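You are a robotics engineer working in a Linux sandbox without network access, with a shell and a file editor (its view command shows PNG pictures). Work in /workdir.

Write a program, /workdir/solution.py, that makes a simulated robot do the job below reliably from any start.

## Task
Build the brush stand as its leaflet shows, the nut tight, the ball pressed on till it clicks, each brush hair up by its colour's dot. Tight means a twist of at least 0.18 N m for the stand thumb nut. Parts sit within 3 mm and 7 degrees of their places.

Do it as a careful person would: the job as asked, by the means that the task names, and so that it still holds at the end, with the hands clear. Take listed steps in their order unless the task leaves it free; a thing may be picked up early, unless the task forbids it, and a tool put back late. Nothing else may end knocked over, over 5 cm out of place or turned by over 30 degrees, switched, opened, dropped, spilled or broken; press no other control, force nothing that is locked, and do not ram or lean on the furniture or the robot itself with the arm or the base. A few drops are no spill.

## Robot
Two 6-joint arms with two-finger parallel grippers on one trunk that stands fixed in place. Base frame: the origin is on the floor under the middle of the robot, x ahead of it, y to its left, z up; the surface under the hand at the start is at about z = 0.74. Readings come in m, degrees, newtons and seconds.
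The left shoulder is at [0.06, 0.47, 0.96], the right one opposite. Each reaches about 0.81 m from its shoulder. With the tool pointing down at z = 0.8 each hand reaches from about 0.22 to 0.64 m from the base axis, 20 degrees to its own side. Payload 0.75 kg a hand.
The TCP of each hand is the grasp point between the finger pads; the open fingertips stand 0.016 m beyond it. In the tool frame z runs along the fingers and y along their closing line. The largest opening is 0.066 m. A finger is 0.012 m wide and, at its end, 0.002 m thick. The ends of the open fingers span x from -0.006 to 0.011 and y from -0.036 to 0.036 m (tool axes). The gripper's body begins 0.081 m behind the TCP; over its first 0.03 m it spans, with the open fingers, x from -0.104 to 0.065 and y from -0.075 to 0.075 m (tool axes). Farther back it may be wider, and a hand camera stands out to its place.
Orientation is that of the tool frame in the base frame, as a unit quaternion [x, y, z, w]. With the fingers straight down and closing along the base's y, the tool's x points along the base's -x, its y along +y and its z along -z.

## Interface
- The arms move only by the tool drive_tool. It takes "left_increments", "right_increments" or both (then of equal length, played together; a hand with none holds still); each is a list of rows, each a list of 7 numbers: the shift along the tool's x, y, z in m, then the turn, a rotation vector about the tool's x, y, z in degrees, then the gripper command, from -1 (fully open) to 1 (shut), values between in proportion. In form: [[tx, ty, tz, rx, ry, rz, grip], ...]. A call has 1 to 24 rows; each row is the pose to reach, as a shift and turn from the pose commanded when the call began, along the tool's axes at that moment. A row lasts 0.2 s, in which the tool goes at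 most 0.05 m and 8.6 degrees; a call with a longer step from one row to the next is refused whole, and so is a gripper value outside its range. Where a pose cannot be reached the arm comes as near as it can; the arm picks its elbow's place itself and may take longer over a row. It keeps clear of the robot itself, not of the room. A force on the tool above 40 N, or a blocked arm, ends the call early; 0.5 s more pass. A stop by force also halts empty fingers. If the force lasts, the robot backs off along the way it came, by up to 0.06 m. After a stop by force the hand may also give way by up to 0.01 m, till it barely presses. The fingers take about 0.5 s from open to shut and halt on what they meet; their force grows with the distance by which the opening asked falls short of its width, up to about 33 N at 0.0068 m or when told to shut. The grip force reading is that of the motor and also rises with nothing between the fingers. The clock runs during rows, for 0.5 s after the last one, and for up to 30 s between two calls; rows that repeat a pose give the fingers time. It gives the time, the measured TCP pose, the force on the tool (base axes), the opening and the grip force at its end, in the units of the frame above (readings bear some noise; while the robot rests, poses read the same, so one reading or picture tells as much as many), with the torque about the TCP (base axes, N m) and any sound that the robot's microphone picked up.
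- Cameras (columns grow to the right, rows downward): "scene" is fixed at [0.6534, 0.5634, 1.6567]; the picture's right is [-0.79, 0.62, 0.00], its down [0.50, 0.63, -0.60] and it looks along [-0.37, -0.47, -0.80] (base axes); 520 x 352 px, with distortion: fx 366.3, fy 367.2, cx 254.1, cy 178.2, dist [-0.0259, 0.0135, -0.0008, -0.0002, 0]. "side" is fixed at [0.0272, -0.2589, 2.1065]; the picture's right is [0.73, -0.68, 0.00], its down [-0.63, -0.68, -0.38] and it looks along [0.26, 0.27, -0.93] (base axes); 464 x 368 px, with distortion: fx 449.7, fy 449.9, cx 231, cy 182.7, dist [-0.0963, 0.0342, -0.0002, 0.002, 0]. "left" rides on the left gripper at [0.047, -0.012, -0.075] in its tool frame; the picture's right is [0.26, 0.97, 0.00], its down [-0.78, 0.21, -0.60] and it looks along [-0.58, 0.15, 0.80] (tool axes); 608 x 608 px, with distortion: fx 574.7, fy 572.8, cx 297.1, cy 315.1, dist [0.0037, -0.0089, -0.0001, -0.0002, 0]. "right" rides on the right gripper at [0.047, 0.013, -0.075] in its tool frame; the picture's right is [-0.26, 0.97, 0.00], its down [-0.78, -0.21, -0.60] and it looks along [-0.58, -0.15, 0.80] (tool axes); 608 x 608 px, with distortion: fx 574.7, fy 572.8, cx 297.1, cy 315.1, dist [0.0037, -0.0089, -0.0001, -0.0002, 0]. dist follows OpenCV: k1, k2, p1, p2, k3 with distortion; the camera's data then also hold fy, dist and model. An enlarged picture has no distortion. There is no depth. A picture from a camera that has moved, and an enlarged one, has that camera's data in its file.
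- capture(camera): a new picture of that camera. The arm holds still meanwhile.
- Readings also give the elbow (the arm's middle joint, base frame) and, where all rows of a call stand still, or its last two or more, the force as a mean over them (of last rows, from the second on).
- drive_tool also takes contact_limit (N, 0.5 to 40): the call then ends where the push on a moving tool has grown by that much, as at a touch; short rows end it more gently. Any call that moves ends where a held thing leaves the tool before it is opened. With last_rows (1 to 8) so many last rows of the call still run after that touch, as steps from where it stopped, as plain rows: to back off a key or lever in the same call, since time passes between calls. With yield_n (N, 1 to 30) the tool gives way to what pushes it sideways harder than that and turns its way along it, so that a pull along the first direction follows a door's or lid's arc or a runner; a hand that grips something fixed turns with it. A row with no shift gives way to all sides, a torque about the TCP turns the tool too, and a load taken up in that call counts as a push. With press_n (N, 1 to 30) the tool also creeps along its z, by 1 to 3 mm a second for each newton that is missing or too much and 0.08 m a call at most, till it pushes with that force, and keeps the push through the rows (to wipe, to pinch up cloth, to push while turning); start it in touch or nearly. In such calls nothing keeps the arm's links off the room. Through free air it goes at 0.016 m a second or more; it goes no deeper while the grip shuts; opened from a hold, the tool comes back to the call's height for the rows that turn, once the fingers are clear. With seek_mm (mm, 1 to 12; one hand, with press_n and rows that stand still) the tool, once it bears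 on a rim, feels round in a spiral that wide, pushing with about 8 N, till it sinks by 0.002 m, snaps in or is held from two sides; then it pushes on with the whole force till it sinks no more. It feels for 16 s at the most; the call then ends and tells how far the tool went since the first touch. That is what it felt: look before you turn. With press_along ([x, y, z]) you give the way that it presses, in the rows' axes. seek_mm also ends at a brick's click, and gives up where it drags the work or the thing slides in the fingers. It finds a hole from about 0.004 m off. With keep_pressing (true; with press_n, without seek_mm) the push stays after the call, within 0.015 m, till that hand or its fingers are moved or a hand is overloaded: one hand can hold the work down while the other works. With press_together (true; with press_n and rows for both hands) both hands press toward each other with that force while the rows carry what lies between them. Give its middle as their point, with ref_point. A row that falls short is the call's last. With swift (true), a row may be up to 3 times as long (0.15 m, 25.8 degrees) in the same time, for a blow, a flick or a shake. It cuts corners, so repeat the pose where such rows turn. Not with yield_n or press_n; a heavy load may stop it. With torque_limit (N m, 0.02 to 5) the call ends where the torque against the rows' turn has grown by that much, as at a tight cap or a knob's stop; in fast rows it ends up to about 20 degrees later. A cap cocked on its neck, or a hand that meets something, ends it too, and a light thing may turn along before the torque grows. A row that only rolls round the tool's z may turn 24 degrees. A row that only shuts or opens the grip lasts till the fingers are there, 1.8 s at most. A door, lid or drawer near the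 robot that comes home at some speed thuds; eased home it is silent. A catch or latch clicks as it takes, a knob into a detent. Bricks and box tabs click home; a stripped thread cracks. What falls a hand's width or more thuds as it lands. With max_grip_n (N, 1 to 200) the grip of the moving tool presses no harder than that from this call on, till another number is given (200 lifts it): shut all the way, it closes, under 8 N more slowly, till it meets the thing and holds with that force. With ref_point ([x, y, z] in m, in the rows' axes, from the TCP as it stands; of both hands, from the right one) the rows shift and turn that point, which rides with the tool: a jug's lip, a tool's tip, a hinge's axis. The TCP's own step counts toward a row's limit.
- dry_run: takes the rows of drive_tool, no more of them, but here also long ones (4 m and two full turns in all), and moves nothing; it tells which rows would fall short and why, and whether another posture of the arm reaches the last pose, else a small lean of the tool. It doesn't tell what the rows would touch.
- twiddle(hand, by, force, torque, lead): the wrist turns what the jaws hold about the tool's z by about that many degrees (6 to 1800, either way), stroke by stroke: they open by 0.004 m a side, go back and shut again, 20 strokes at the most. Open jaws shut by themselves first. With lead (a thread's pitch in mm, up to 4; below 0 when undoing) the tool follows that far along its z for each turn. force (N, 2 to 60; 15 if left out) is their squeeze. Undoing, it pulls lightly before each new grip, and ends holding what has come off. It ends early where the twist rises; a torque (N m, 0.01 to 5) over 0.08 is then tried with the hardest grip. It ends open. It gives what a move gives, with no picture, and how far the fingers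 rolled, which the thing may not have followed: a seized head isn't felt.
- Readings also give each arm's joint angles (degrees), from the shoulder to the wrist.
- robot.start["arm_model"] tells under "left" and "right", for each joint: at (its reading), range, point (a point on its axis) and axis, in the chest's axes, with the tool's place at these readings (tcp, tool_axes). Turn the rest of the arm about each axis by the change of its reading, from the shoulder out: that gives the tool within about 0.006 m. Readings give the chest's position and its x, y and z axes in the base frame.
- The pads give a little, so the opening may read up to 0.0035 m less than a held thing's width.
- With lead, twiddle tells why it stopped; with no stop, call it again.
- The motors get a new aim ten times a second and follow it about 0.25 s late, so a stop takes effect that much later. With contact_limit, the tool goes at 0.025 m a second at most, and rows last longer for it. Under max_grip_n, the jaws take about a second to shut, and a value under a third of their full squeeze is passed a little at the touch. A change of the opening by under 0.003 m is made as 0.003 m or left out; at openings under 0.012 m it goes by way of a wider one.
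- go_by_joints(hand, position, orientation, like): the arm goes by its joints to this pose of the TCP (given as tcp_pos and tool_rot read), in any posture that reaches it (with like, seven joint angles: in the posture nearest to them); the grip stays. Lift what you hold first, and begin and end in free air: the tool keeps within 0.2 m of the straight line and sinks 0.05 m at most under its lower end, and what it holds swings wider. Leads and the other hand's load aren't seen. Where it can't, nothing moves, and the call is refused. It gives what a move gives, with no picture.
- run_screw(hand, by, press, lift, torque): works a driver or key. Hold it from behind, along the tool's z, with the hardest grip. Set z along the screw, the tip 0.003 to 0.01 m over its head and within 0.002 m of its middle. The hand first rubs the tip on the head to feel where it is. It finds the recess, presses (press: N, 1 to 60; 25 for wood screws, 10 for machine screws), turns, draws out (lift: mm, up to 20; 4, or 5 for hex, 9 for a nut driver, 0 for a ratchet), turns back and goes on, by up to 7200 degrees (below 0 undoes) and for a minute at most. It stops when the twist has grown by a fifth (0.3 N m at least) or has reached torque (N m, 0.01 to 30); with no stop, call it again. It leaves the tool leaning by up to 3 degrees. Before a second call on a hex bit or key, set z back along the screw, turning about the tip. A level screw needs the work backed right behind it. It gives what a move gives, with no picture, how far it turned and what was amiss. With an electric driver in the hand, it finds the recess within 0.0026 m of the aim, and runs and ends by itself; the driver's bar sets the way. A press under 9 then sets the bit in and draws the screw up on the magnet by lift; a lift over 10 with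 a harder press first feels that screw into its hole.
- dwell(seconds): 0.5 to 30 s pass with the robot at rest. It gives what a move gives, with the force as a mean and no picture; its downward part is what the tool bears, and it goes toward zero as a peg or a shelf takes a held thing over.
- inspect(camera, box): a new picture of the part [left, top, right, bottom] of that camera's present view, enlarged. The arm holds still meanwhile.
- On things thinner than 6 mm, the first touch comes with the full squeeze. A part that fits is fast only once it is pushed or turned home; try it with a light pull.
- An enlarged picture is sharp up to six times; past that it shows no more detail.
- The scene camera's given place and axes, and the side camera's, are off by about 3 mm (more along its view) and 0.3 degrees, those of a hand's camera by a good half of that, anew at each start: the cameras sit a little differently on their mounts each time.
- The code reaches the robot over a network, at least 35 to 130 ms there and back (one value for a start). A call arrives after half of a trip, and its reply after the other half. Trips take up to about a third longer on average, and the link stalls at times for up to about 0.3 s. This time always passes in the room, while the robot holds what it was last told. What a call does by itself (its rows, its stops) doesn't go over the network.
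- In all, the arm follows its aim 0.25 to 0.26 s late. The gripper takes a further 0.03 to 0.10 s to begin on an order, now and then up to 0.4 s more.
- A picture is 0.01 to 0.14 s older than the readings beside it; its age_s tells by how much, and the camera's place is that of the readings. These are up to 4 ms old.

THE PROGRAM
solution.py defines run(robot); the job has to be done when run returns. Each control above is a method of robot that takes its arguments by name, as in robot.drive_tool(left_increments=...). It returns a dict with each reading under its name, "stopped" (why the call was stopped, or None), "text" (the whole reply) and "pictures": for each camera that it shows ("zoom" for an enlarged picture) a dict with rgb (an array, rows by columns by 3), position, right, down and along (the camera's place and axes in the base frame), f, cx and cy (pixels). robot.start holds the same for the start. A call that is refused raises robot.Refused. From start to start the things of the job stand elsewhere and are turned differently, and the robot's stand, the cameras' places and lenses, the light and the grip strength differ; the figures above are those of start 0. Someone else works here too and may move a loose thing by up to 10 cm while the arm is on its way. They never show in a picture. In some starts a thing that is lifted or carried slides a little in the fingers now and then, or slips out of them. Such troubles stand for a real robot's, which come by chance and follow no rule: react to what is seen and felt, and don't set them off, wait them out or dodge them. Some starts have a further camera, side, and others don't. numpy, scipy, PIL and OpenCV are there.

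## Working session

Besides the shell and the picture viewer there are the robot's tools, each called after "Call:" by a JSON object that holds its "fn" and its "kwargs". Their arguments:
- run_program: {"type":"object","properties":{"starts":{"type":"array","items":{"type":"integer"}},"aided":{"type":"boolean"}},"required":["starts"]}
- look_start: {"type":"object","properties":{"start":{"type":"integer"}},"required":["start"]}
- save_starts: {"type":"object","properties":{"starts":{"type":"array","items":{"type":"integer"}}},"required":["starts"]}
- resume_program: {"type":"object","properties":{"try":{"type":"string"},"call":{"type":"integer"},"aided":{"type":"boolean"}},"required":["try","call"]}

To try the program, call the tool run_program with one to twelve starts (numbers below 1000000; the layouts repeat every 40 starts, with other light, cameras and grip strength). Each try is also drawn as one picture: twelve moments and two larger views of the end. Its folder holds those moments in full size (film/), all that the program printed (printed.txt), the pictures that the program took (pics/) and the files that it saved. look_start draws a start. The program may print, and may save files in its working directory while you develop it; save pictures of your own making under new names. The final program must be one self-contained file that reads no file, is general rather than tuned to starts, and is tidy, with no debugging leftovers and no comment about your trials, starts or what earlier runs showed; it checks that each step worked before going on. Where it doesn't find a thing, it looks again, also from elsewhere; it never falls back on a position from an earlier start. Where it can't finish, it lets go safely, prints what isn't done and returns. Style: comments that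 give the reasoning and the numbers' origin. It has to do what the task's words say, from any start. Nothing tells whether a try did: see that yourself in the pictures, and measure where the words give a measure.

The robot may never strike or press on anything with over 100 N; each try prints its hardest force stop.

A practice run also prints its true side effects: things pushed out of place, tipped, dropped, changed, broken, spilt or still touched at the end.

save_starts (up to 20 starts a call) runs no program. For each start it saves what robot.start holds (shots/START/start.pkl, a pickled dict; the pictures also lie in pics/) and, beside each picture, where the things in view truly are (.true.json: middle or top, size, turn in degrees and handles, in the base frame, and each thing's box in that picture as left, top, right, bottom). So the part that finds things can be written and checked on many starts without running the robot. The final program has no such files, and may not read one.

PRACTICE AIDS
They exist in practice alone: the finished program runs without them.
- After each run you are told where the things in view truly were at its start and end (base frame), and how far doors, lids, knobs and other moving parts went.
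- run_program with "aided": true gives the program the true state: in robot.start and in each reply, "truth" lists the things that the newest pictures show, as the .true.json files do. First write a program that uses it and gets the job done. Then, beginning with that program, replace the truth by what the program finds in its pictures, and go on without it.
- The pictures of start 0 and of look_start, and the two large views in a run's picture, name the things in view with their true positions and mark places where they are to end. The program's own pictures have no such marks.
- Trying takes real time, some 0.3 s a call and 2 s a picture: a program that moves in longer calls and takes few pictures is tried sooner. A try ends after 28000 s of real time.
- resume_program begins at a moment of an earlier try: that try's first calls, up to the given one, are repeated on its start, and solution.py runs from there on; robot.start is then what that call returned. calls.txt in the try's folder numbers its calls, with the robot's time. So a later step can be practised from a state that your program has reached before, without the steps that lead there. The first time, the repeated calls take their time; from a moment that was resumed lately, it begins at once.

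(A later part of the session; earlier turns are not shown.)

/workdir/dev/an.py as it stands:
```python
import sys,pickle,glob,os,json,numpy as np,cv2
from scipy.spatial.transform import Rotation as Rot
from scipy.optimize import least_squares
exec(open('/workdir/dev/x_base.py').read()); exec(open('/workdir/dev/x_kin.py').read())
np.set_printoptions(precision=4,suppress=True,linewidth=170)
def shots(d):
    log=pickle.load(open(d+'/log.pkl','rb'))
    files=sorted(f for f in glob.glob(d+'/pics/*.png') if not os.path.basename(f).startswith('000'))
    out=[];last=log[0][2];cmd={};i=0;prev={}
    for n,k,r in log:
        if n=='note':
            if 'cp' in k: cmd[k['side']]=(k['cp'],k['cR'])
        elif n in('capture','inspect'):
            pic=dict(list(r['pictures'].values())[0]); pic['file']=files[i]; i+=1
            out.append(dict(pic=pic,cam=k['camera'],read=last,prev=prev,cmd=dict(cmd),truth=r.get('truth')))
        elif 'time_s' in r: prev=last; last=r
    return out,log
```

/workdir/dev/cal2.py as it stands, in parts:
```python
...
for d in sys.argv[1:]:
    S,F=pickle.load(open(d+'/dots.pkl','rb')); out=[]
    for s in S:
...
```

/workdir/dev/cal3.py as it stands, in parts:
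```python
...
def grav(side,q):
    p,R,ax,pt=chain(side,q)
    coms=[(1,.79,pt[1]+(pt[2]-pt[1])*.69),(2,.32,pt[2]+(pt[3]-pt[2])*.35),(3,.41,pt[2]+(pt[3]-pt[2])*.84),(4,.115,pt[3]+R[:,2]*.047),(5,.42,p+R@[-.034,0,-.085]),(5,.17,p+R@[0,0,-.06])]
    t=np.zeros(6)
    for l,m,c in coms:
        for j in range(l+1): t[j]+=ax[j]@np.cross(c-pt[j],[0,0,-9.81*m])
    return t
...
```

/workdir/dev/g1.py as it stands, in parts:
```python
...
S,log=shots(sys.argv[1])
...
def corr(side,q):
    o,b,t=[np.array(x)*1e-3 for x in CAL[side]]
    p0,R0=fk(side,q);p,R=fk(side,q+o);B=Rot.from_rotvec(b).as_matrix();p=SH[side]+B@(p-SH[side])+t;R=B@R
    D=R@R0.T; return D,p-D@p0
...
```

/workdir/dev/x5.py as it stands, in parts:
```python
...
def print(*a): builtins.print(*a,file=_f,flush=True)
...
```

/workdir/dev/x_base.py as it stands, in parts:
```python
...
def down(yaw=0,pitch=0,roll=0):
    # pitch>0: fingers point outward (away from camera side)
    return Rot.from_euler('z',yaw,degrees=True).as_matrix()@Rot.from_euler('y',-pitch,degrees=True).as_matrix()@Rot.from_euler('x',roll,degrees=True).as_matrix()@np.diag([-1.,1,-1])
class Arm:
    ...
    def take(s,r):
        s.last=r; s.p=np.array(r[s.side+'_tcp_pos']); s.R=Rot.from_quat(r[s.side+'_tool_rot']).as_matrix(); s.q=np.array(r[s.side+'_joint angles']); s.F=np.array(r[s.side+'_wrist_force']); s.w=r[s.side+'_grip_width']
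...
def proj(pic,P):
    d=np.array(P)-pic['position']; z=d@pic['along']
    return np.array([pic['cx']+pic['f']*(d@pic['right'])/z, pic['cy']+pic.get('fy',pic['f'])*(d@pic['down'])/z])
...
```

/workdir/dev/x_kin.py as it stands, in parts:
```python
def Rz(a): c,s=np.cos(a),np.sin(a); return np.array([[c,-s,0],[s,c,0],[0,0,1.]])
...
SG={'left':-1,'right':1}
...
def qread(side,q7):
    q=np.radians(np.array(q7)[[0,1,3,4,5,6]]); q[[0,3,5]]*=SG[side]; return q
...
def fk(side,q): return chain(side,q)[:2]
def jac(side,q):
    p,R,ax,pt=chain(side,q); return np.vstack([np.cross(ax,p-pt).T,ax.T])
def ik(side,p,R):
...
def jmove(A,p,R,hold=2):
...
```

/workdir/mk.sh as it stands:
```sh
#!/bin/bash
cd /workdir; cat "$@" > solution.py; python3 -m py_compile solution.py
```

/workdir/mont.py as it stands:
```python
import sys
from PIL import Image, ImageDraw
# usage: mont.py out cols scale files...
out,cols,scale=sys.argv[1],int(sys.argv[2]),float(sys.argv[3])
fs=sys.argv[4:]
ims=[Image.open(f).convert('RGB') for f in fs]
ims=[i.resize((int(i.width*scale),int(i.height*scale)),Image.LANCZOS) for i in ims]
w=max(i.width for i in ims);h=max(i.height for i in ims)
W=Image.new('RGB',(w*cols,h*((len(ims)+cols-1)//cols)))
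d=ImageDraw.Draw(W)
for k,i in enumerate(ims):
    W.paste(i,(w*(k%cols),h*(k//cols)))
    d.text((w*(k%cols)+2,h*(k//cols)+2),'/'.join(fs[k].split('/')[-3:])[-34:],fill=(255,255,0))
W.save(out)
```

View /tmp/m.png

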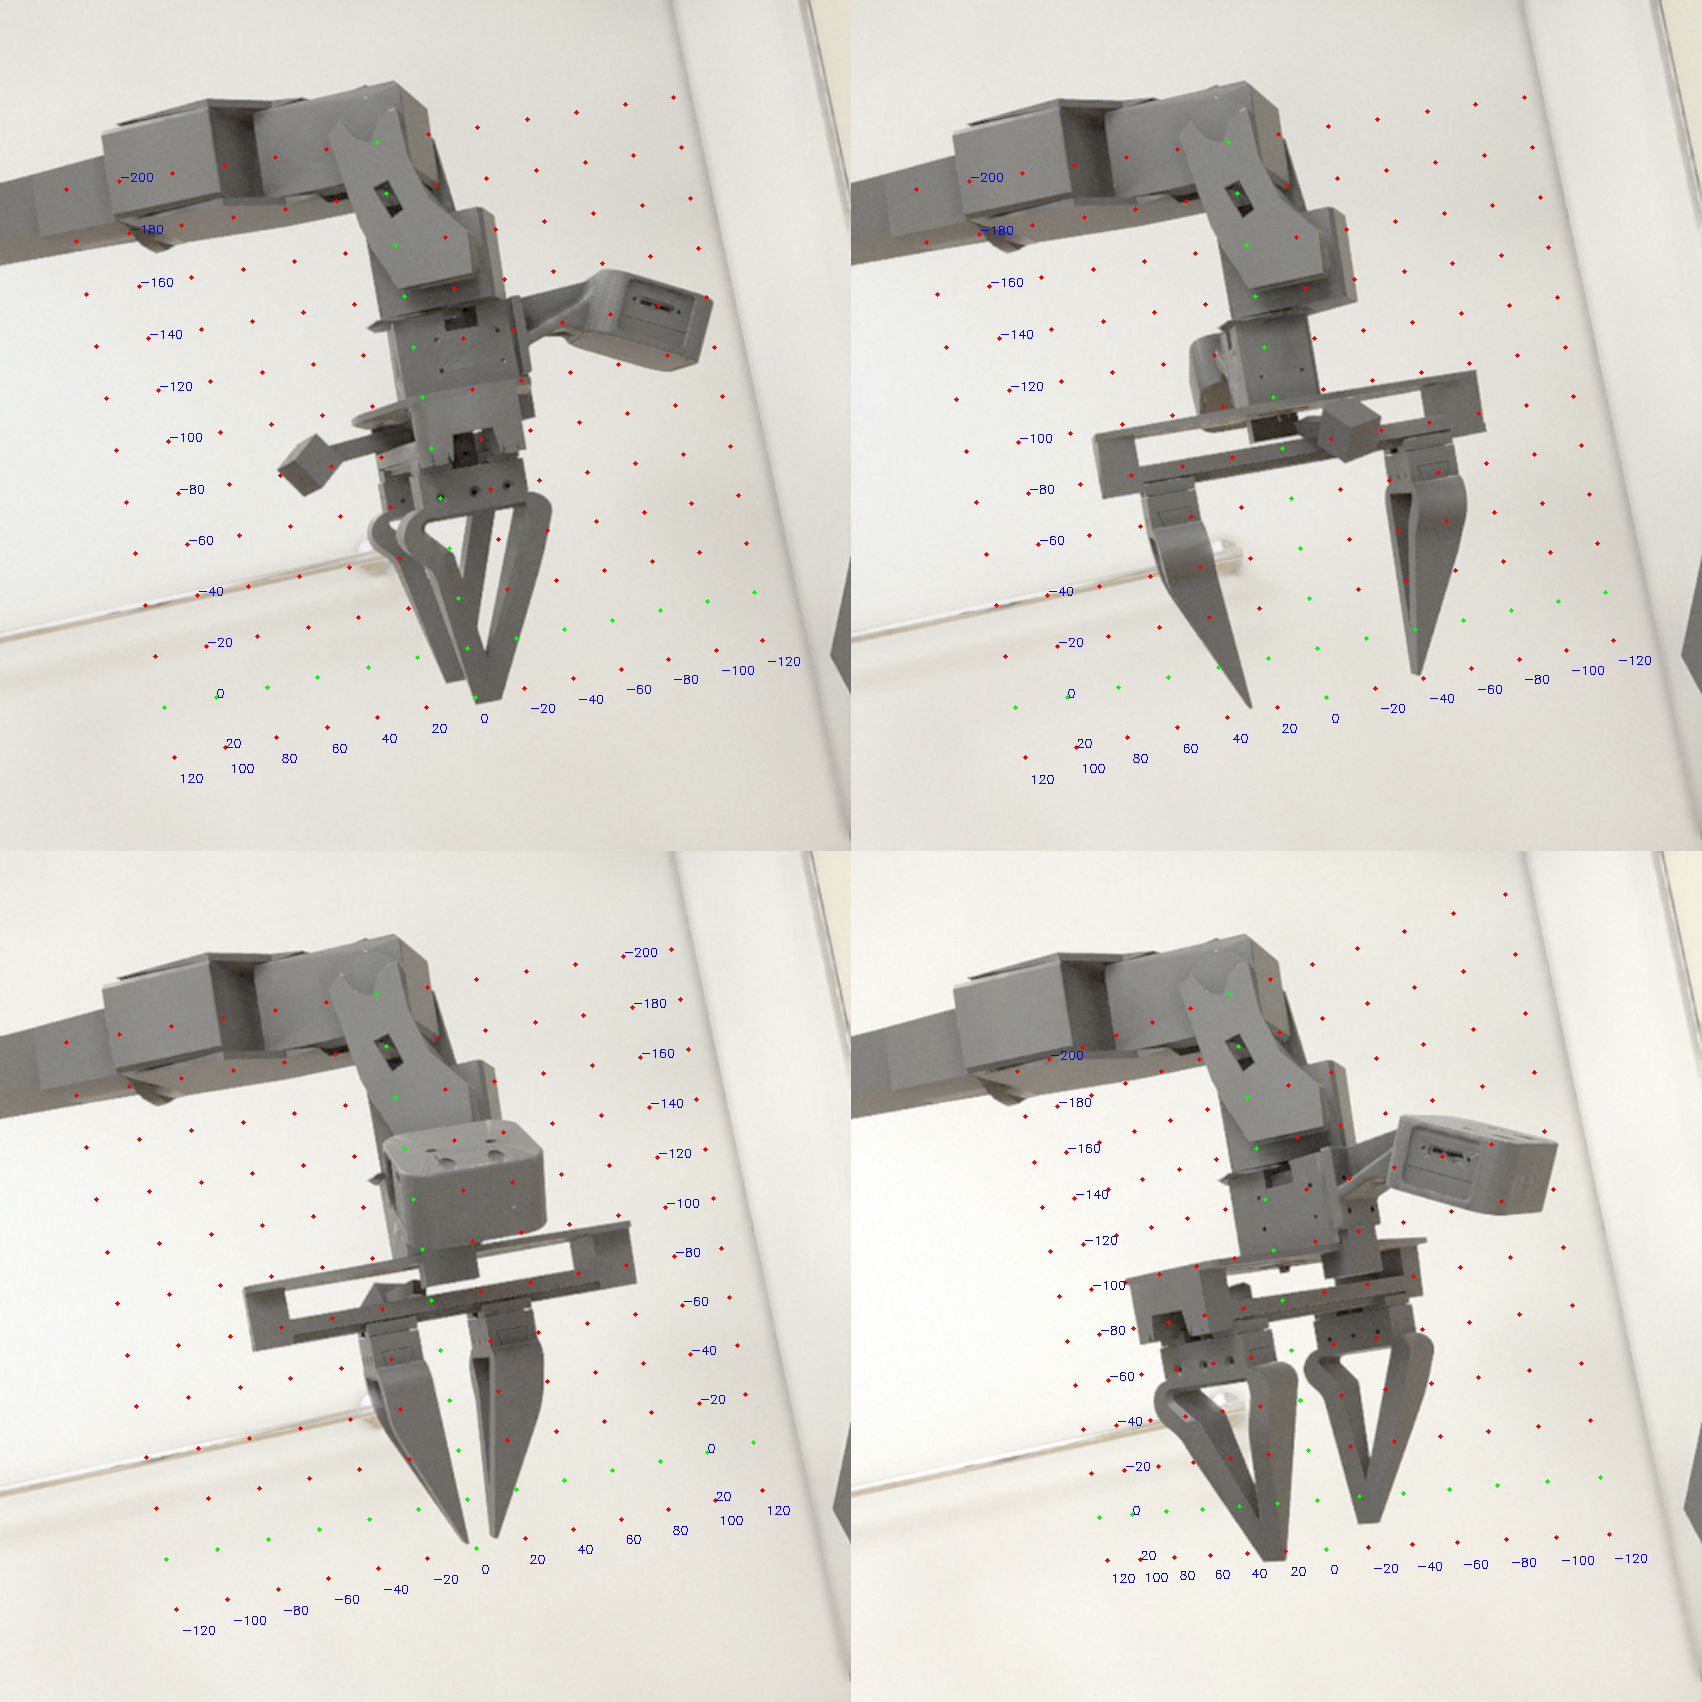

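View /tmp/m2.png

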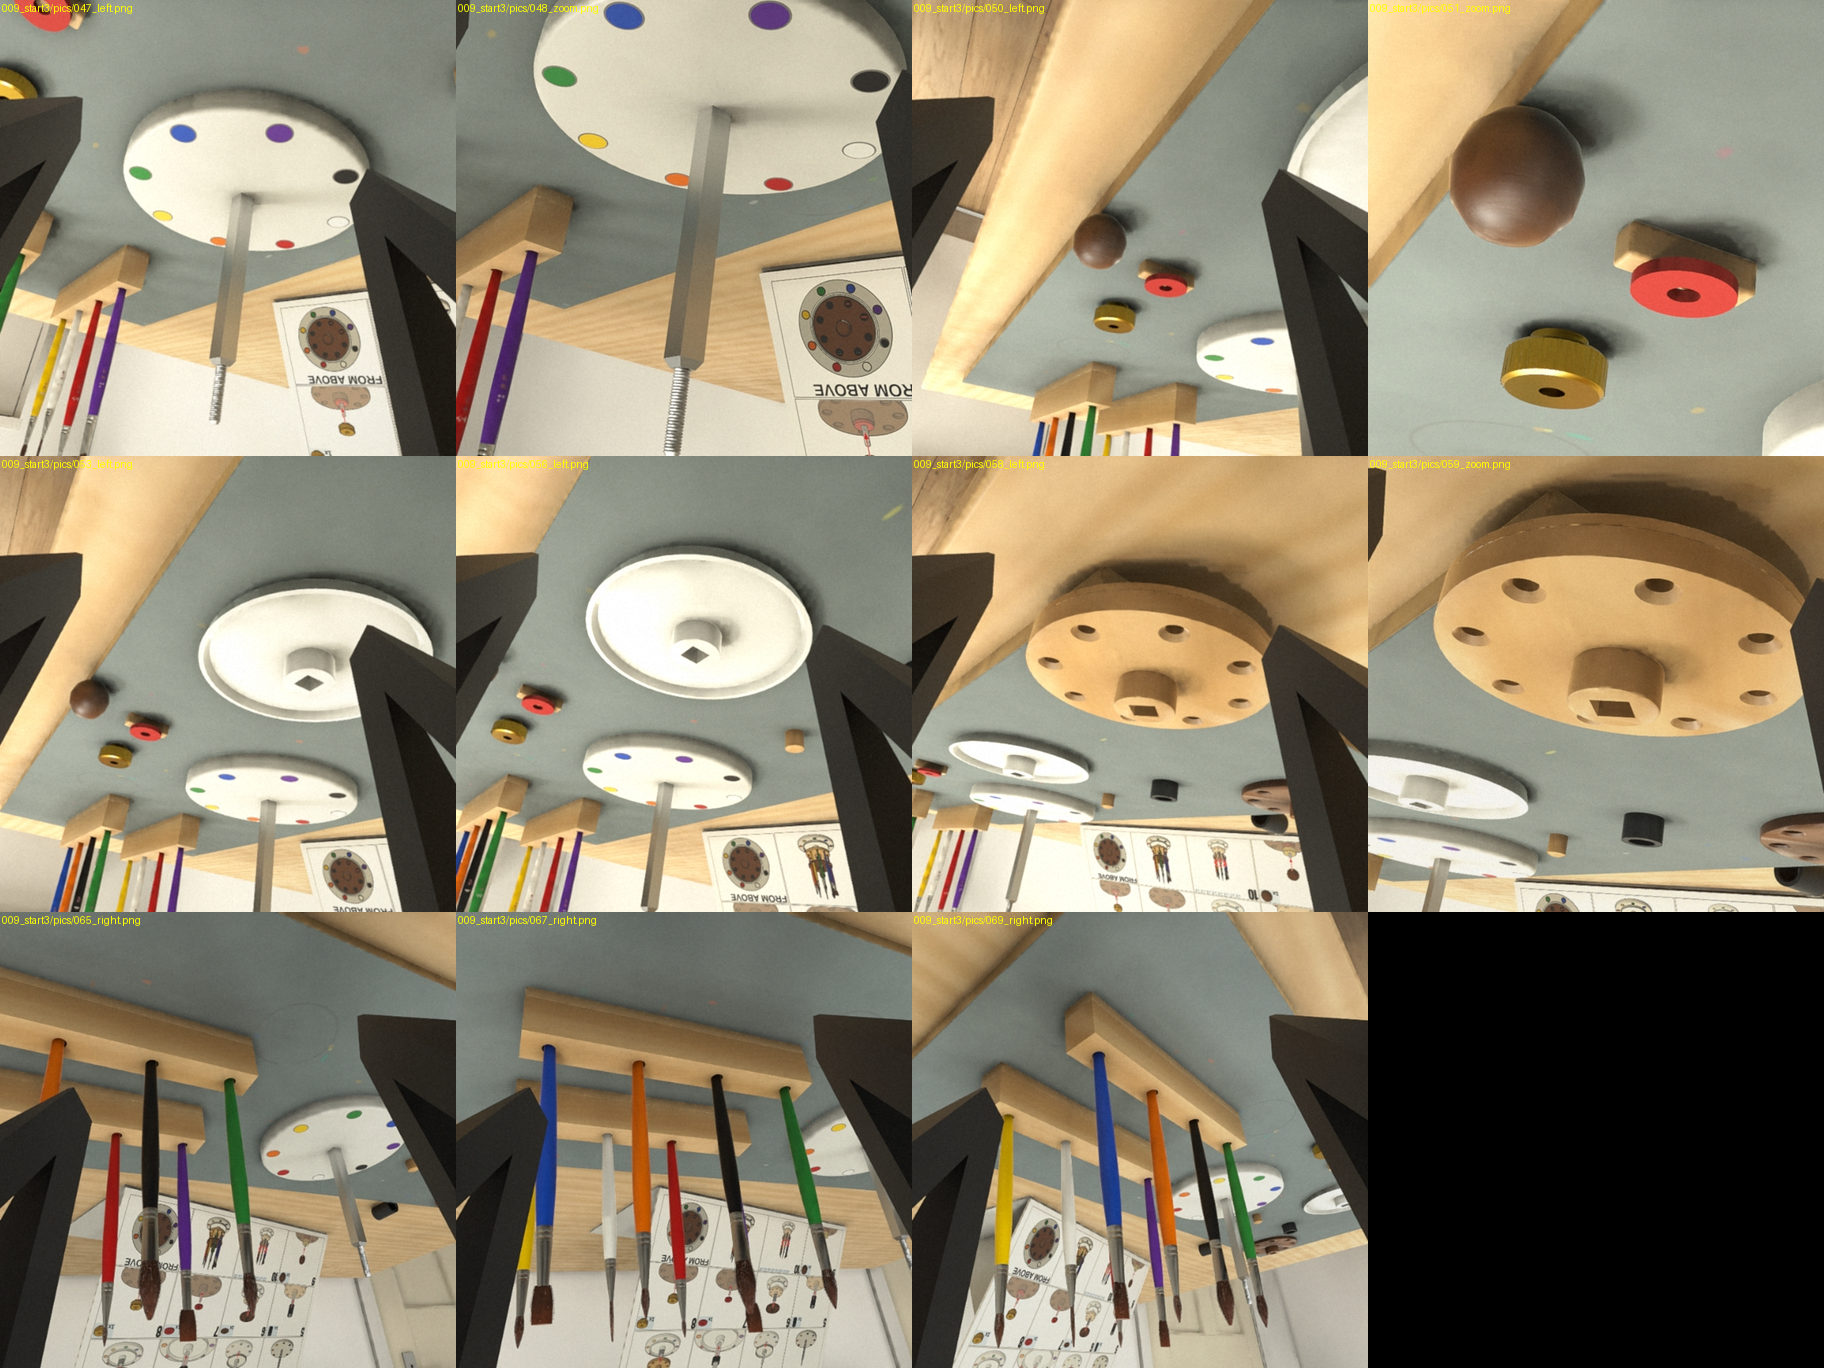

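```bash
cd /workdir
cat > dev/x7.py <<'E'
def goj(A,p,R):
    r=A.robot.go_by_joints(hand=A.side,position=[float(x) for x in p],orientation=[float(x) for x in Rot.from_matrix(R).as_quat()]); A.take(r); A.cp=np.array(p,float); A.cR=R; return r
def main(robot):
    T={t['name']:np.array(t['centre']) for t in robot.start['truth']}
    F=T['brush stand foot']*[1,1,0]+[0,0,0.78]
    rng=np.random.default_rng(2)
    arms={s:Arm(robot,s) for s in SG}
    for s,A in arms.items(): goj(A,[0.3,-SG[s]*0.45,1.05],down(0))
    for s,A in arms.items():
        cam=np.array([.047,.0125*SG[s],-.075]); 
        n=0
        while n<60:
            al=np.array([rng.uniform(-.6,-.3),-.12*SG[s],.88]); al/=np.linalg.norm(al)
            R=down(SG[s]*45+rng.uniform(-70,70),rng.uniform(-15,60) if n%2 else rng.uniform(25,60),rng.uniform(-25,25))@Rz(rng.uniform(-1,1)*(2.8 if n%4==0 else 0.3))
            p=F-R@(cam+al*rng.uniform(.2,.40))+rng.normal(0,.01,3)
            q=ik(s,p,R)
            if q is None or q[4]<.25 or (p+R@cam)[2]<.87: continue
            q0=ik(s,A.cp,A.cR); ok=True
            for t in np.linspace(0,1,20):
                pp,RR=fk(s,q0+(q-q0)*t)
                pts=pp+np.array([[0,.04,.016],[0,0,0],[0,-.04,.016],[-.11,.03,-.1],[-.11,-.03,-.1],[0,.08,-.07],[0,-.08,-.07],[.07,0,-.08],[0,0,-.2]])@RR.T
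                d=pts-F; lim=np.where((d[:,1]<-.11)&(d[:,0]>-.16),.975,np.where(np.hypot(d[:,0],d[:,1])<.07,.93,.83))
                if (pts[:,2]<lim).any() or pts[:,0].max()>F[0]+.13: ok=False
            if not ok: continue
            jmove(A,p,R); robot.capture(camera=s); n+=1
        goj(A,[0.3,-SG[s]*0.1,1.05],down(0));goj(A,[0.3,-SG[s]*0.45,1.05],down(0))
E
./mk.sh dev/x_base.py dev/x_kin.py dev/x7.py
```

```text
(no output)
```

Call:
{"fn": "run_program", "kwargs": {"starts": [3,24], "aided": true}}

```text
start 3: the program ran to its end; ended at 393 s after 256 calls; force stops 0; side effects: none; picture: runs/010_start3/film.png
truly, at the start (base frame, m): brush stand foot middle [0.465, 0.01, 0.825], turned -90.0 degrees; drip dish middle [0.36, 0.185, 0.76], turned -90.0 degrees; short sleeve middle [0.466, 0.244, 0.759], turned -91.0 degrees; socket disc middle [0.317, 0.39, 0.763], turned 142.0 degrees; long sleeve middle [0.621, 0.242, 0.751], turned 89.0 degrees; guide disc middle [0.537, 0.332, 0.761], turned -93.0 degrees; fibre washer middle [0.325, 0.055, 0.761], turned -90.0 degrees; red-handled brush middle [0.467, -0.219, 0.847], turned -90.0 degrees; orange-handled brush middle [0.377, -0.275, 0.847], turned -90.0 degrees; yellow-handled brush middle [0.465, -0.329, 0.847], turned -90.0 degrees; green-handled brush middle [0.377, -0.163, 0.847], turned -90.0 degrees; blue-handled brush middle [0.377, -0.327, 0.847], turned -90.0 degrees; purple-handled brush middle [0.467, -0.163, 0.847], turned -90.0 degrees; black-handled brush middle [0.377, -0.219, 0.847], turned -90.0 degrees; white-handled brush middle [0.465, -0.273, 0.847], turned -90.0 degrees; stand thumb nut middle [0.325, -0.01, 0.759], turned -90.0 degrees
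truly, at the end (base frame, m): brush stand foot middle [0.465, 0.01, 0.825], turned -90.0 degrees; drip dish middle [0.36, 0.185, 0.76], turned -90.0 degrees; short sleeve middle [0.466, 0.244, 0.759], turned -91.0 degrees; socket disc middle [0.317, 0.39, 0.763], turned 142.0 degrees; long sleeve middle [0.621, 0.242, 0.751], turned 89.0 degrees; guide disc middle [0.537, 0.332, 0.761], turned -93.0 degrees; fibre washer middle [0.325, 0.055, 0.761], turned -90.0 degrees; red-handled brush middle [0.467, -0.219, 0.847], turned -90.0 degrees; orange-handled brush middle [0.377, -0.275, 0.847], turned -90.0 degrees; yellow-handled brush middle [0.465, -0.329, 0.847], turned -90.0 degrees; green-handled brush middle [0.377, -0.163, 0.847], turned -90.0 degrees; blue-handled brush middle [0.377, -0.327, 0.847], turned -90.0 degrees; purple-handled brush middle [0.467, -0.163, 0.847], turned -90.0 degrees; black-handled brush middle [0.377, -0.219, 0.847], turned -90.0 degrees; white-handled brush middle [0.465, -0.273, 0.847], turned -90.0 degrees; stand thumb nut middle [0.325, -0.01, 0.759], turned -90.0 degrees

start 24: the program ran to its end; ended at 402 s after 254 calls; force stops 0; side effects: none; picture: runs/010_start24/film.png
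truly, at the start (base frame, m): brush stand foot middle [0.465, 0.06, 0.825], turned -90.0 degrees; drip dish middle [0.326, 0.226, 0.76], turned -149.0 degrees; short sleeve middle [0.607, 0.276, 0.747], turned 151.0 degrees; socket disc middle [0.36, 0.375, 0.763], turned -90.0 degrees; long sleeve middle [0.448, 0.388, 0.769], turned -123.0 degrees; guide disc middle [0.509, 0.291, 0.761], turned -10.0 degrees; fibre washer middle [0.325, 0.105, 0.761], turned -90.0 degrees; red-handled brush middle [0.467, -0.167, 0.847], turned -90.0 degrees; orange-handled brush middle [0.377, -0.225, 0.847], turned -90.0 degrees; yellow-handled brush middle [0.465, -0.279, 0.847], turned -90.0 degrees; green-handled brush middle [0.377, -0.113, 0.847], turned -90.0 degrees; blue-handled brush middle [0.377, -0.277, 0.847], turned -90.0 degrees; purple-handled brush middle [0.467, -0.113, 0.847], turned -90.0 degrees; black-handled brush middle [0.377, -0.169, 0.847], turned -90.0 degrees; white-handled brush middle [0.465, -0.223, 0.847], turned -90.0 degrees; stand thumb nut middle [0.325, 0.04, 0.759], turned -90.0 degrees
truly, at the end (base frame, m): brush stand foot middle [0.465, 0.06, 0.825], turned -90.0 degrees; drip dish middle [0.326, 0.226, 0.76], turned -149.0 degrees; short sleeve middle [0.607, 0.276, 0.747], turned 151.0 degrees; socket disc middle [0.36, 0.375, 0.763], turned -90.0 degrees; long sleeve middle [0.448, 0.388, 0.769], turned -123.0 degrees; guide disc middle [0.509, 0.291, 0.761], turned -10.0 degrees; fibre washer middle [0.325, 0.105, 0.761], turned -90.0 degrees; red-handled brush middle [0.467, -0.167, 0.847], turned -90.0 degrees; orange-handled brush middle [0.377, -0.225, 0.847], turned -90.0 degrees; yellow-handled brush middle [0.465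, -0.279, 0.847], turned -90.0 degrees; green-handled brush middle [0.377, -0.113, 0.847], turned -90.0 degrees; blue-handled brush middle [0.377, -0.277, 0.847], turned -90.0 degrees; purple-handled brush middle [0.467, -0.113, 0.847], turned -90.0 degrees; black-handled brush middle [0.377, -0.169, 0.847], turned -90.0 degrees; white-handled brush middle [0.465, -0.223, 0.847], turned -90.0 degrees; stand thumb nut middle [0.325, 0.04, 0.759], turned -90.0 degrees
```

```bash
cd /workdir/dev; python3 cal1.py ../runs/010* ; sed -i "s/S,F=pickle.load(open(d+'\/dots.pkl','rb')); out=\[\]/S,F=pickle.load(open(d+'\/dots.pkl','rb')); S=[s for s in S if len(s['dots'])>=5]/" cal2.py; python3 cal2.py ../runs/010* | head -1; python3 cal4.py ../runs/010*
```

```text
../runs/010_start24 [6, 7, 7, 7, 7, 7, 7, 7, 6, 4, 6, 6, 6, 6, 5, 6, 7, 6, 7, 7, 5, 6, 7, 7, 7, 7, 6, 7, 7, 7, 6, 5, 6, 6, 7, 6, 6, 6, 6, 7, 6, 6, 6, 6, 6, 7, 6, 7, 7, 6, 7, 7, 6, 7, 7, 6, 7, 6, 6, 6, 7, 7, 6, 7, 7, 7, 7, 7, 6, 7, 7, 7, 5, 7, 7, 7, 6, 7, 6, 7, 6, 7, 7, 7, 7, 7, 5, 6, 7, 7, 7, 7, 6, 7, 5, 7, 7, 7, 6, 7, 6, 6, 5, 7, 7, 7, 7, 7, 6, 7, 7, 6, 7, 7, 6, 7, 7, 7, 7, 7]
../runs/010_start3 [6, 7, 7, 7, 7, 7, 7, 7, 7, 7, 7, 6, 5, 6, 5, 6, 6, 7, 6, 6, 7, 6, 7, 5, 6, 6, 7, 7, 7, 7, 6, 7, 7, 6, 6, 5, 6, 6, 7, 6, 6, 6, 6, 7, 6, 6, 7, 5, 6, 7, 6, 7, 7, 6, 7, 7, 6, 7, 7, 5, 6, 7, 7, 7, 7, 4, 7, 7, 6, 6, 6, 7, 7, 7, 6, 7, 6, 7, 7, 7, 6, 6, 6, 7, 7, 7, 5, 7, 7, 7, 6, 7, 7, 6, 5, 7, 7, 7, 7, 7, 7, 7, 7, 7, 6, 7, 6, 6, 7, 6, 7, 6, 6, 7, 7, 7, 6, 7, 7, 7]
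../runs/010_start24 0.006957581856036866 0.13919043052692337
{'off123': 5.33, 'off456': 17.27, 'g23': 0.19, 'g456': 0.04, 'mt': 1.36, 'mr': 1.94, 'sg': 0.01, 'fr123': 0.01, 'fr456': 0.01, 'btilt': 2.73, 'len': 0.8, 'wxy': 2.74, 'wz': 0.89, 'wyaw': 1.22, 'scale': 0.1, 'gain': 0.01, 'sin': 0.09, 'sin2': 0.12, 'skew': 0.59, 'lat': 0.33, 'noise': 1247.64}
{'off123': [4.3, -0.5, -0.2], 'off456': [-22.3, -23.0, 26.4], 'mt': [2.3, 0.5, -2.9], 'mr': [-4.1, -0.5, 0.2], 'btilt': [0.2, -1.6], 'len': [0.5, 1.0], 'wxy': [-5.1, 2.0], 'wz': [-0.9], 'wyaw': [0.5], 'skew': [-0.2, 0.9, 0.8, 0.2], 'lat': [0.7, -0.2, -0.1]}
{'off123': [3.5, -0.3, 6.7], 'off456': [-13.5, -10.9, 2.5], 'mt': [0.6, 0.3, 1.3], 'mr': [1.5, -1.5, -0.0], 'btilt': [-1.1, -1.4], 'len': [-0.0, 0.1], 'wxy': [-1.0, 0.9], 'wz': [0.7], 'wyaw': [0.0], 'skew': [-1.4, 0.5, 0.2, 0.1], 'lat': [-0.0, 0.0, -0.2]}
{'off123': [-7.9, -3.7, -3.5], 'off456': [25.8, 28.0, -4.3], 'mt': [-1.0, 0.5, 0.1], 'mr': [-1.7, 0.3, -0.0], 'btilt': [2.6, 2.1], 'len': [-0.0, 1.1], 'wxy': [3.8, -1.3], 'wz': [-0.9], 'wyaw': [-0.6], 'skew': [-0.4, 0.1, 0.1, 0.1], 'lat': [-0.3, -0.4, 0.1]}
{'off123': [0.7, 10.7, -6.9], 'off456': [1.5, -4.5, 6.3], 'mt': [-0.1, 1.8, 0.9], 'mr': [0.8, -2.2, -0.1], 'btilt': [1.7, -6.1], 'len': [0.7, -0.6], 'wxy': [-3.0, -1.1], 'wz': [-1.0], 'wyaw': [-0.2], 'skew': [-0.2, 0.4, 0.3, 0.1], 'lat': [0.2, -0.0, -0.1]}
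```

```bash
cd /workdir/dev; cat > g2.py <<'E'
from an import *
exec(open('g1.py').read().split('ims=[]')[0])
for s in S[:4]+S[17:19]:
    p=s['pic'];print(p['file'][-12:],p['f'],p['cx'],p['cy'],p['position'],p['along'],s['read']['right_joint angles'],s['read']['left_joint angles'])
for side in SG:
    s=S[0];q=qread(side,s['read'][side+'_joint angles']);D,t=corr(side,q);p=np.array(s['read'][side+'_tcp_pos']);print(D@p+t-p,Rot.from_matrix(D).as_rotvec(degrees=True))
ims=[]
for s in (S[0],S[1],S[17],S[18]):
    pic=dict(s['pic']);c=s['cam'];D,t=corr(c,qread(c,s['read'][c+'_joint angles']))
    for k in('right','down','along'): pic[k]=D@pic[k]
    pic['position']=D@pic['position']+t
    im=cv2.imread(pic['file'])
    if c=='right':
        D,t=corr('left',qread('left',s['read']['left_joint angles']));p=D@s['read']['left_tcp_pos']+t;R=D@Rot.from_quat(s['read']['left_tool_rot']).as_matrix()
        P=[p+R@v for v in ([0,.034,.016],[0,-.034,.016],[0,0,-.2],[.047,-.0125,-.075])]
    else: P=[[.465+.065*np.cos(a),.01+.065*np.sin(a),.766] for a in np.radians(22.5+45*np.arange(8))]+[[.465,.01,.898]]
    for x in P: cv2.circle(im,tuple(np.round(proj(pic,x)).astype(int)),2,(0,0,255),-1)
    ims.append(im)
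cv2.imwrite('/tmp/m.png',cv2.resize(np.hstack(ims),None,fx=.7,fy=.7,interpolation=cv2.INTER_AREA))
E
python3 g2.py ../runs/009_start3
```

```text
07_right.png 574.7 297.1 315.1 [ 0.2621 -0.2081  1.0929] [ 0.1158  0.993  -0.0212] [41.3, -12.1, 0.0, 113.7, 52.0, 52.3, -74.3] [22.5, -7.5, 0.0, 101.8, 0.2, 87.0, 22.3]
008_zoom.png 1024.4 325.3 204.0 [ 0.2621 -0.2081  1.0929] [ 0.1158  0.993  -0.0212] [41.3, -12.1, 0.0, 113.7, 52.0, 52.3, -74.3] [22.5, -7.5, 0.0, 101.8, 0.2, 87.0, 22.3]
12_right.png 574.7 297.1 315.1 [ 0.2621 -0.2081  1.0929] [ 0.1158  0.993  -0.0212] [41.3, -12.1, 0.0, 113.7, 52.0, 52.3, -74.3] [22.5, -7.5, 0.0, 101.8, 0.2, 87.0, 67.0]
013_zoom.png 1024.4 325.3 204.0 [ 0.2621 -0.2081  1.0929] [ 0.1158  0.993  -0.0212] [41.3, -12.1, 0.0, 113.7, 52.0, 52.3, -74.3] [22.5, -7.5, 0.0, 101.8, 0.2, 87.0, 67.0]
047_left.png 574.7 297.1 315.1 [0.3325 0.1999 0.9144] [ 0.5038 -0.7449 -0.4373] [4.2, -12.1, 0.0, 106.8, -0.1, 86.8, 4.0] [41.7, 15.6, 0.0, 112.8, 25.3, 28.0, -43.4]
048_zoom.png 870.7 304.0 229.6 [0.3325 0.1999 0.9144] [ 0.5038 -0.745  -0.4373] [4.2, -12.1, 0.0, 106.8, -0.1, 86.8, 4.0] [41.7, 15.6, 0.0, 112.8, 25.3, 28.0, -43.4]
[0.0008 0.0027 0.0003] [ 2.0325  0.6968 -0.3561]
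[-0.0001  0.0008  0.0002] [ 0.0304  0.053  -0.3778]
```

View /tmp/m.png

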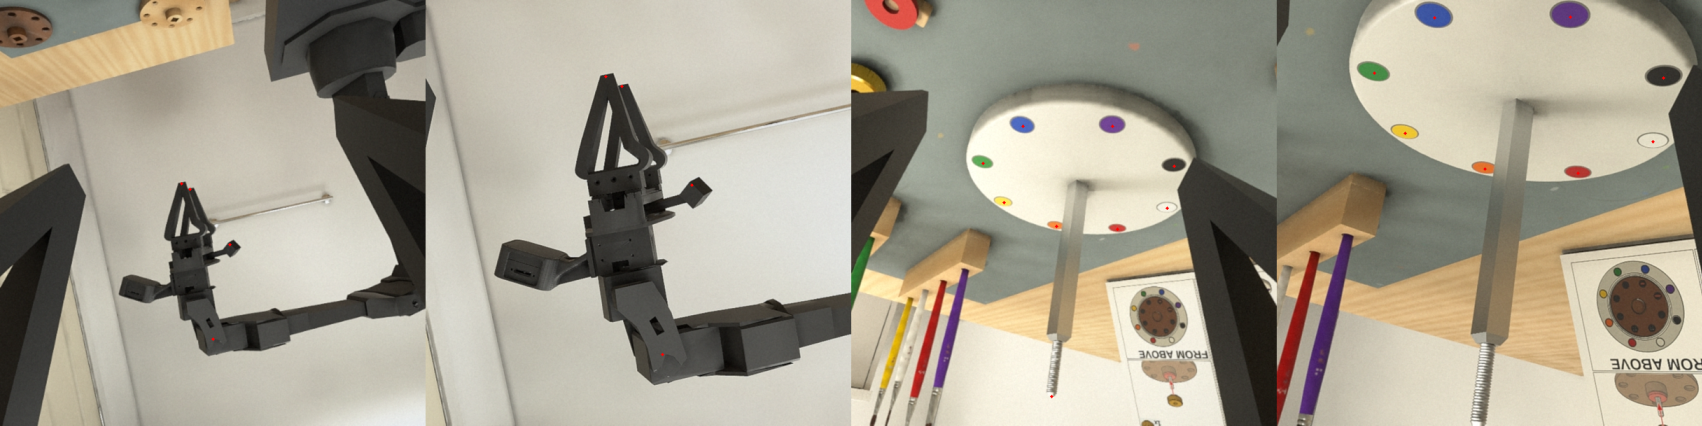

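```bash
cd /workdir/dev && cat > fr3.py <<'E'
from an import *
exec(open('cal3.py').read().split('for d in sys')[0])
np.set_printoptions(precision=2)
for d in sys.argv[1:]:
    log=pickle.load(open(d+'/log.pkl','rb'))
    for side in SG:
        E=[];G=[];DQ=[];qp=None;Js=[];DP=[]
        for i,(n,k,r) in enumerate(log):
            if n=='note' and k['side']==side and log[i+1][0]=='capture':
                r=log[i-1][2]; qc=ik(side,k['cp'],k['cR'])
                if qc is None: continue
                q=qread(side,r[side+'_joint angles'])
                if qp is not None: E.append(q-qc); G.append(grav(side,q)); DQ.append(q-qp); Js.append(jac(side,q)[:3]);DP.append(r[side+'_tcp_pos']-k['cp'])
                qp=q
        E=np.degrees(E);G=np.array(G);DQ=np.array(DQ);print(d[-7:],side);pred=0*E
        for j in range(6):
            s=np.tanh(DQ[:,j]/.005);A=np.c_[np.ones(len(s)),G[:,j]-G[:,j].mean(),s,s*(abs(G[:,j])-abs(G[:,j]).mean())]
            x=np.linalg.lstsq(A,E[:,j],rcond=None)[0];pred[:,j]=A@x
            print('   ',j,x,'rms %.2f'%np.std(A@x-E[:,j]),'g %.2f +- %.2f'%(G[:,j].mean(),G[:,j].std()))
        res=np.array(DP)-np.einsum('nij,nj->ni',Js,np.radians(pred));print('  pos rms',1e3*res.std(0),'first/last',1e3*res[:15].mean(0),1e3*res[-15:].mean(0))
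E
python3 fr3.py ../runs/010*
```

```text
start24 left
    0 [ 0.02  0.   -0.11  0.  ] rms 0.18 g 0.00 +- 0.00
    1 [ 1.01  0.16 -0.65 -0.12] rms 0.18 g 5.58 +- 1.37
    2 [ 0.3  -0.03 -0.43  0.02] rms 0.24 g 3.15 +- 0.38
    3 [ 0.03  0.79 -0.22 -0.27] rms 0.36 g 0.06 +- 0.29
    4 [ 0.03  0.33 -0.26 -0.02] rms 0.23 g 0.04 +- 0.23
    5 [ 0.08  0.67 -0.16 -0.52] rms 0.40 g 0.00 +- 0.04
  pos rms [0.91 1.08 1.11] first/last [-0.85  0.44  0.22] [-0.27 -0.06 -0.25]
start24 right
    0 [-0.03  0.   -0.03  0.  ] rms 0.14 g 0.00 +- 0.00
    1 [ 1.29  0.18 -0.8  -0.06] rms 0.21 g 7.72 +- 0.78
    2 [ 0.28  0.57 -0.32 -0.16] rms 0.41 g 3.48 +- 0.18
    3 [ 0.22  0.74 -0.14 -0.24] rms 0.16 g 0.30 +- 0.20
    4 [ 0.05  0.24 -0.15 -0.02] rms 0.29 g 0.14 +- 0.13
    5 [-0.17 -0.17 -0.2   1.34] rms 0.22 g 0.01 +- 0.04
  pos rms [1.12 0.99 1.48] first/last [-0.04 -0.38 -0.42] [ 0.36 -0.21  0.43]
_start3 left
    0 [ 0.03  0.   -0.07  0.  ] rms 0.15 g 0.00 +- 0.00
    1 [ 1.02  0.15 -0.72 -0.09] rms 0.16 g 6.14 +- 1.22
    2 [ 0.42  0.06 -0.39  0.14] rms 0.24 g 3.22 +- 0.32
    3 [-0.04  0.75 -0.13  0.16] rms 0.36 g 0.04 +- 0.30
    4 [-0.01  0.13 -0.18 -0.24] rms 0.21 g 0.10 +- 0.24
    5 [ 0.13  1.94 -0.2   1.13] rms 0.37 g 0.00 +- 0.04
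  pos rms [1.04 0.86 0.76] first/last [-0.07  0.13 -0.  ] [-0.01  0.38  0.12]
_start3 right
    0 [ 0.06  0.   -0.04  0.  ] rms 0.15 g 0.00 +- 0.00
    1 [ 1.17  0.06 -0.75 -0.02] rms 0.26 g 7.27 +- 0.97
    2 [ 0.31 -0.17 -0.43  0.31] rms 0.45 g 3.38 +- 0.22
    3 [ 0.16  0.58 -0.14 -0.06] rms 0.16 g 0.30 +- 0.21
    4 [ 0.1   0.44 -0.15  0.27] rms 0.28 g 0.09 +- 0.15
    5 [-0.02 -0.23 -0.15  1.98] rms 0.21 g 0.01 +- 0.04
  pos rms [1.16 0.93 1.35] first/last [ 0.47 -0.44 -0.12] [ 0.04 -0.18  0.07]
```

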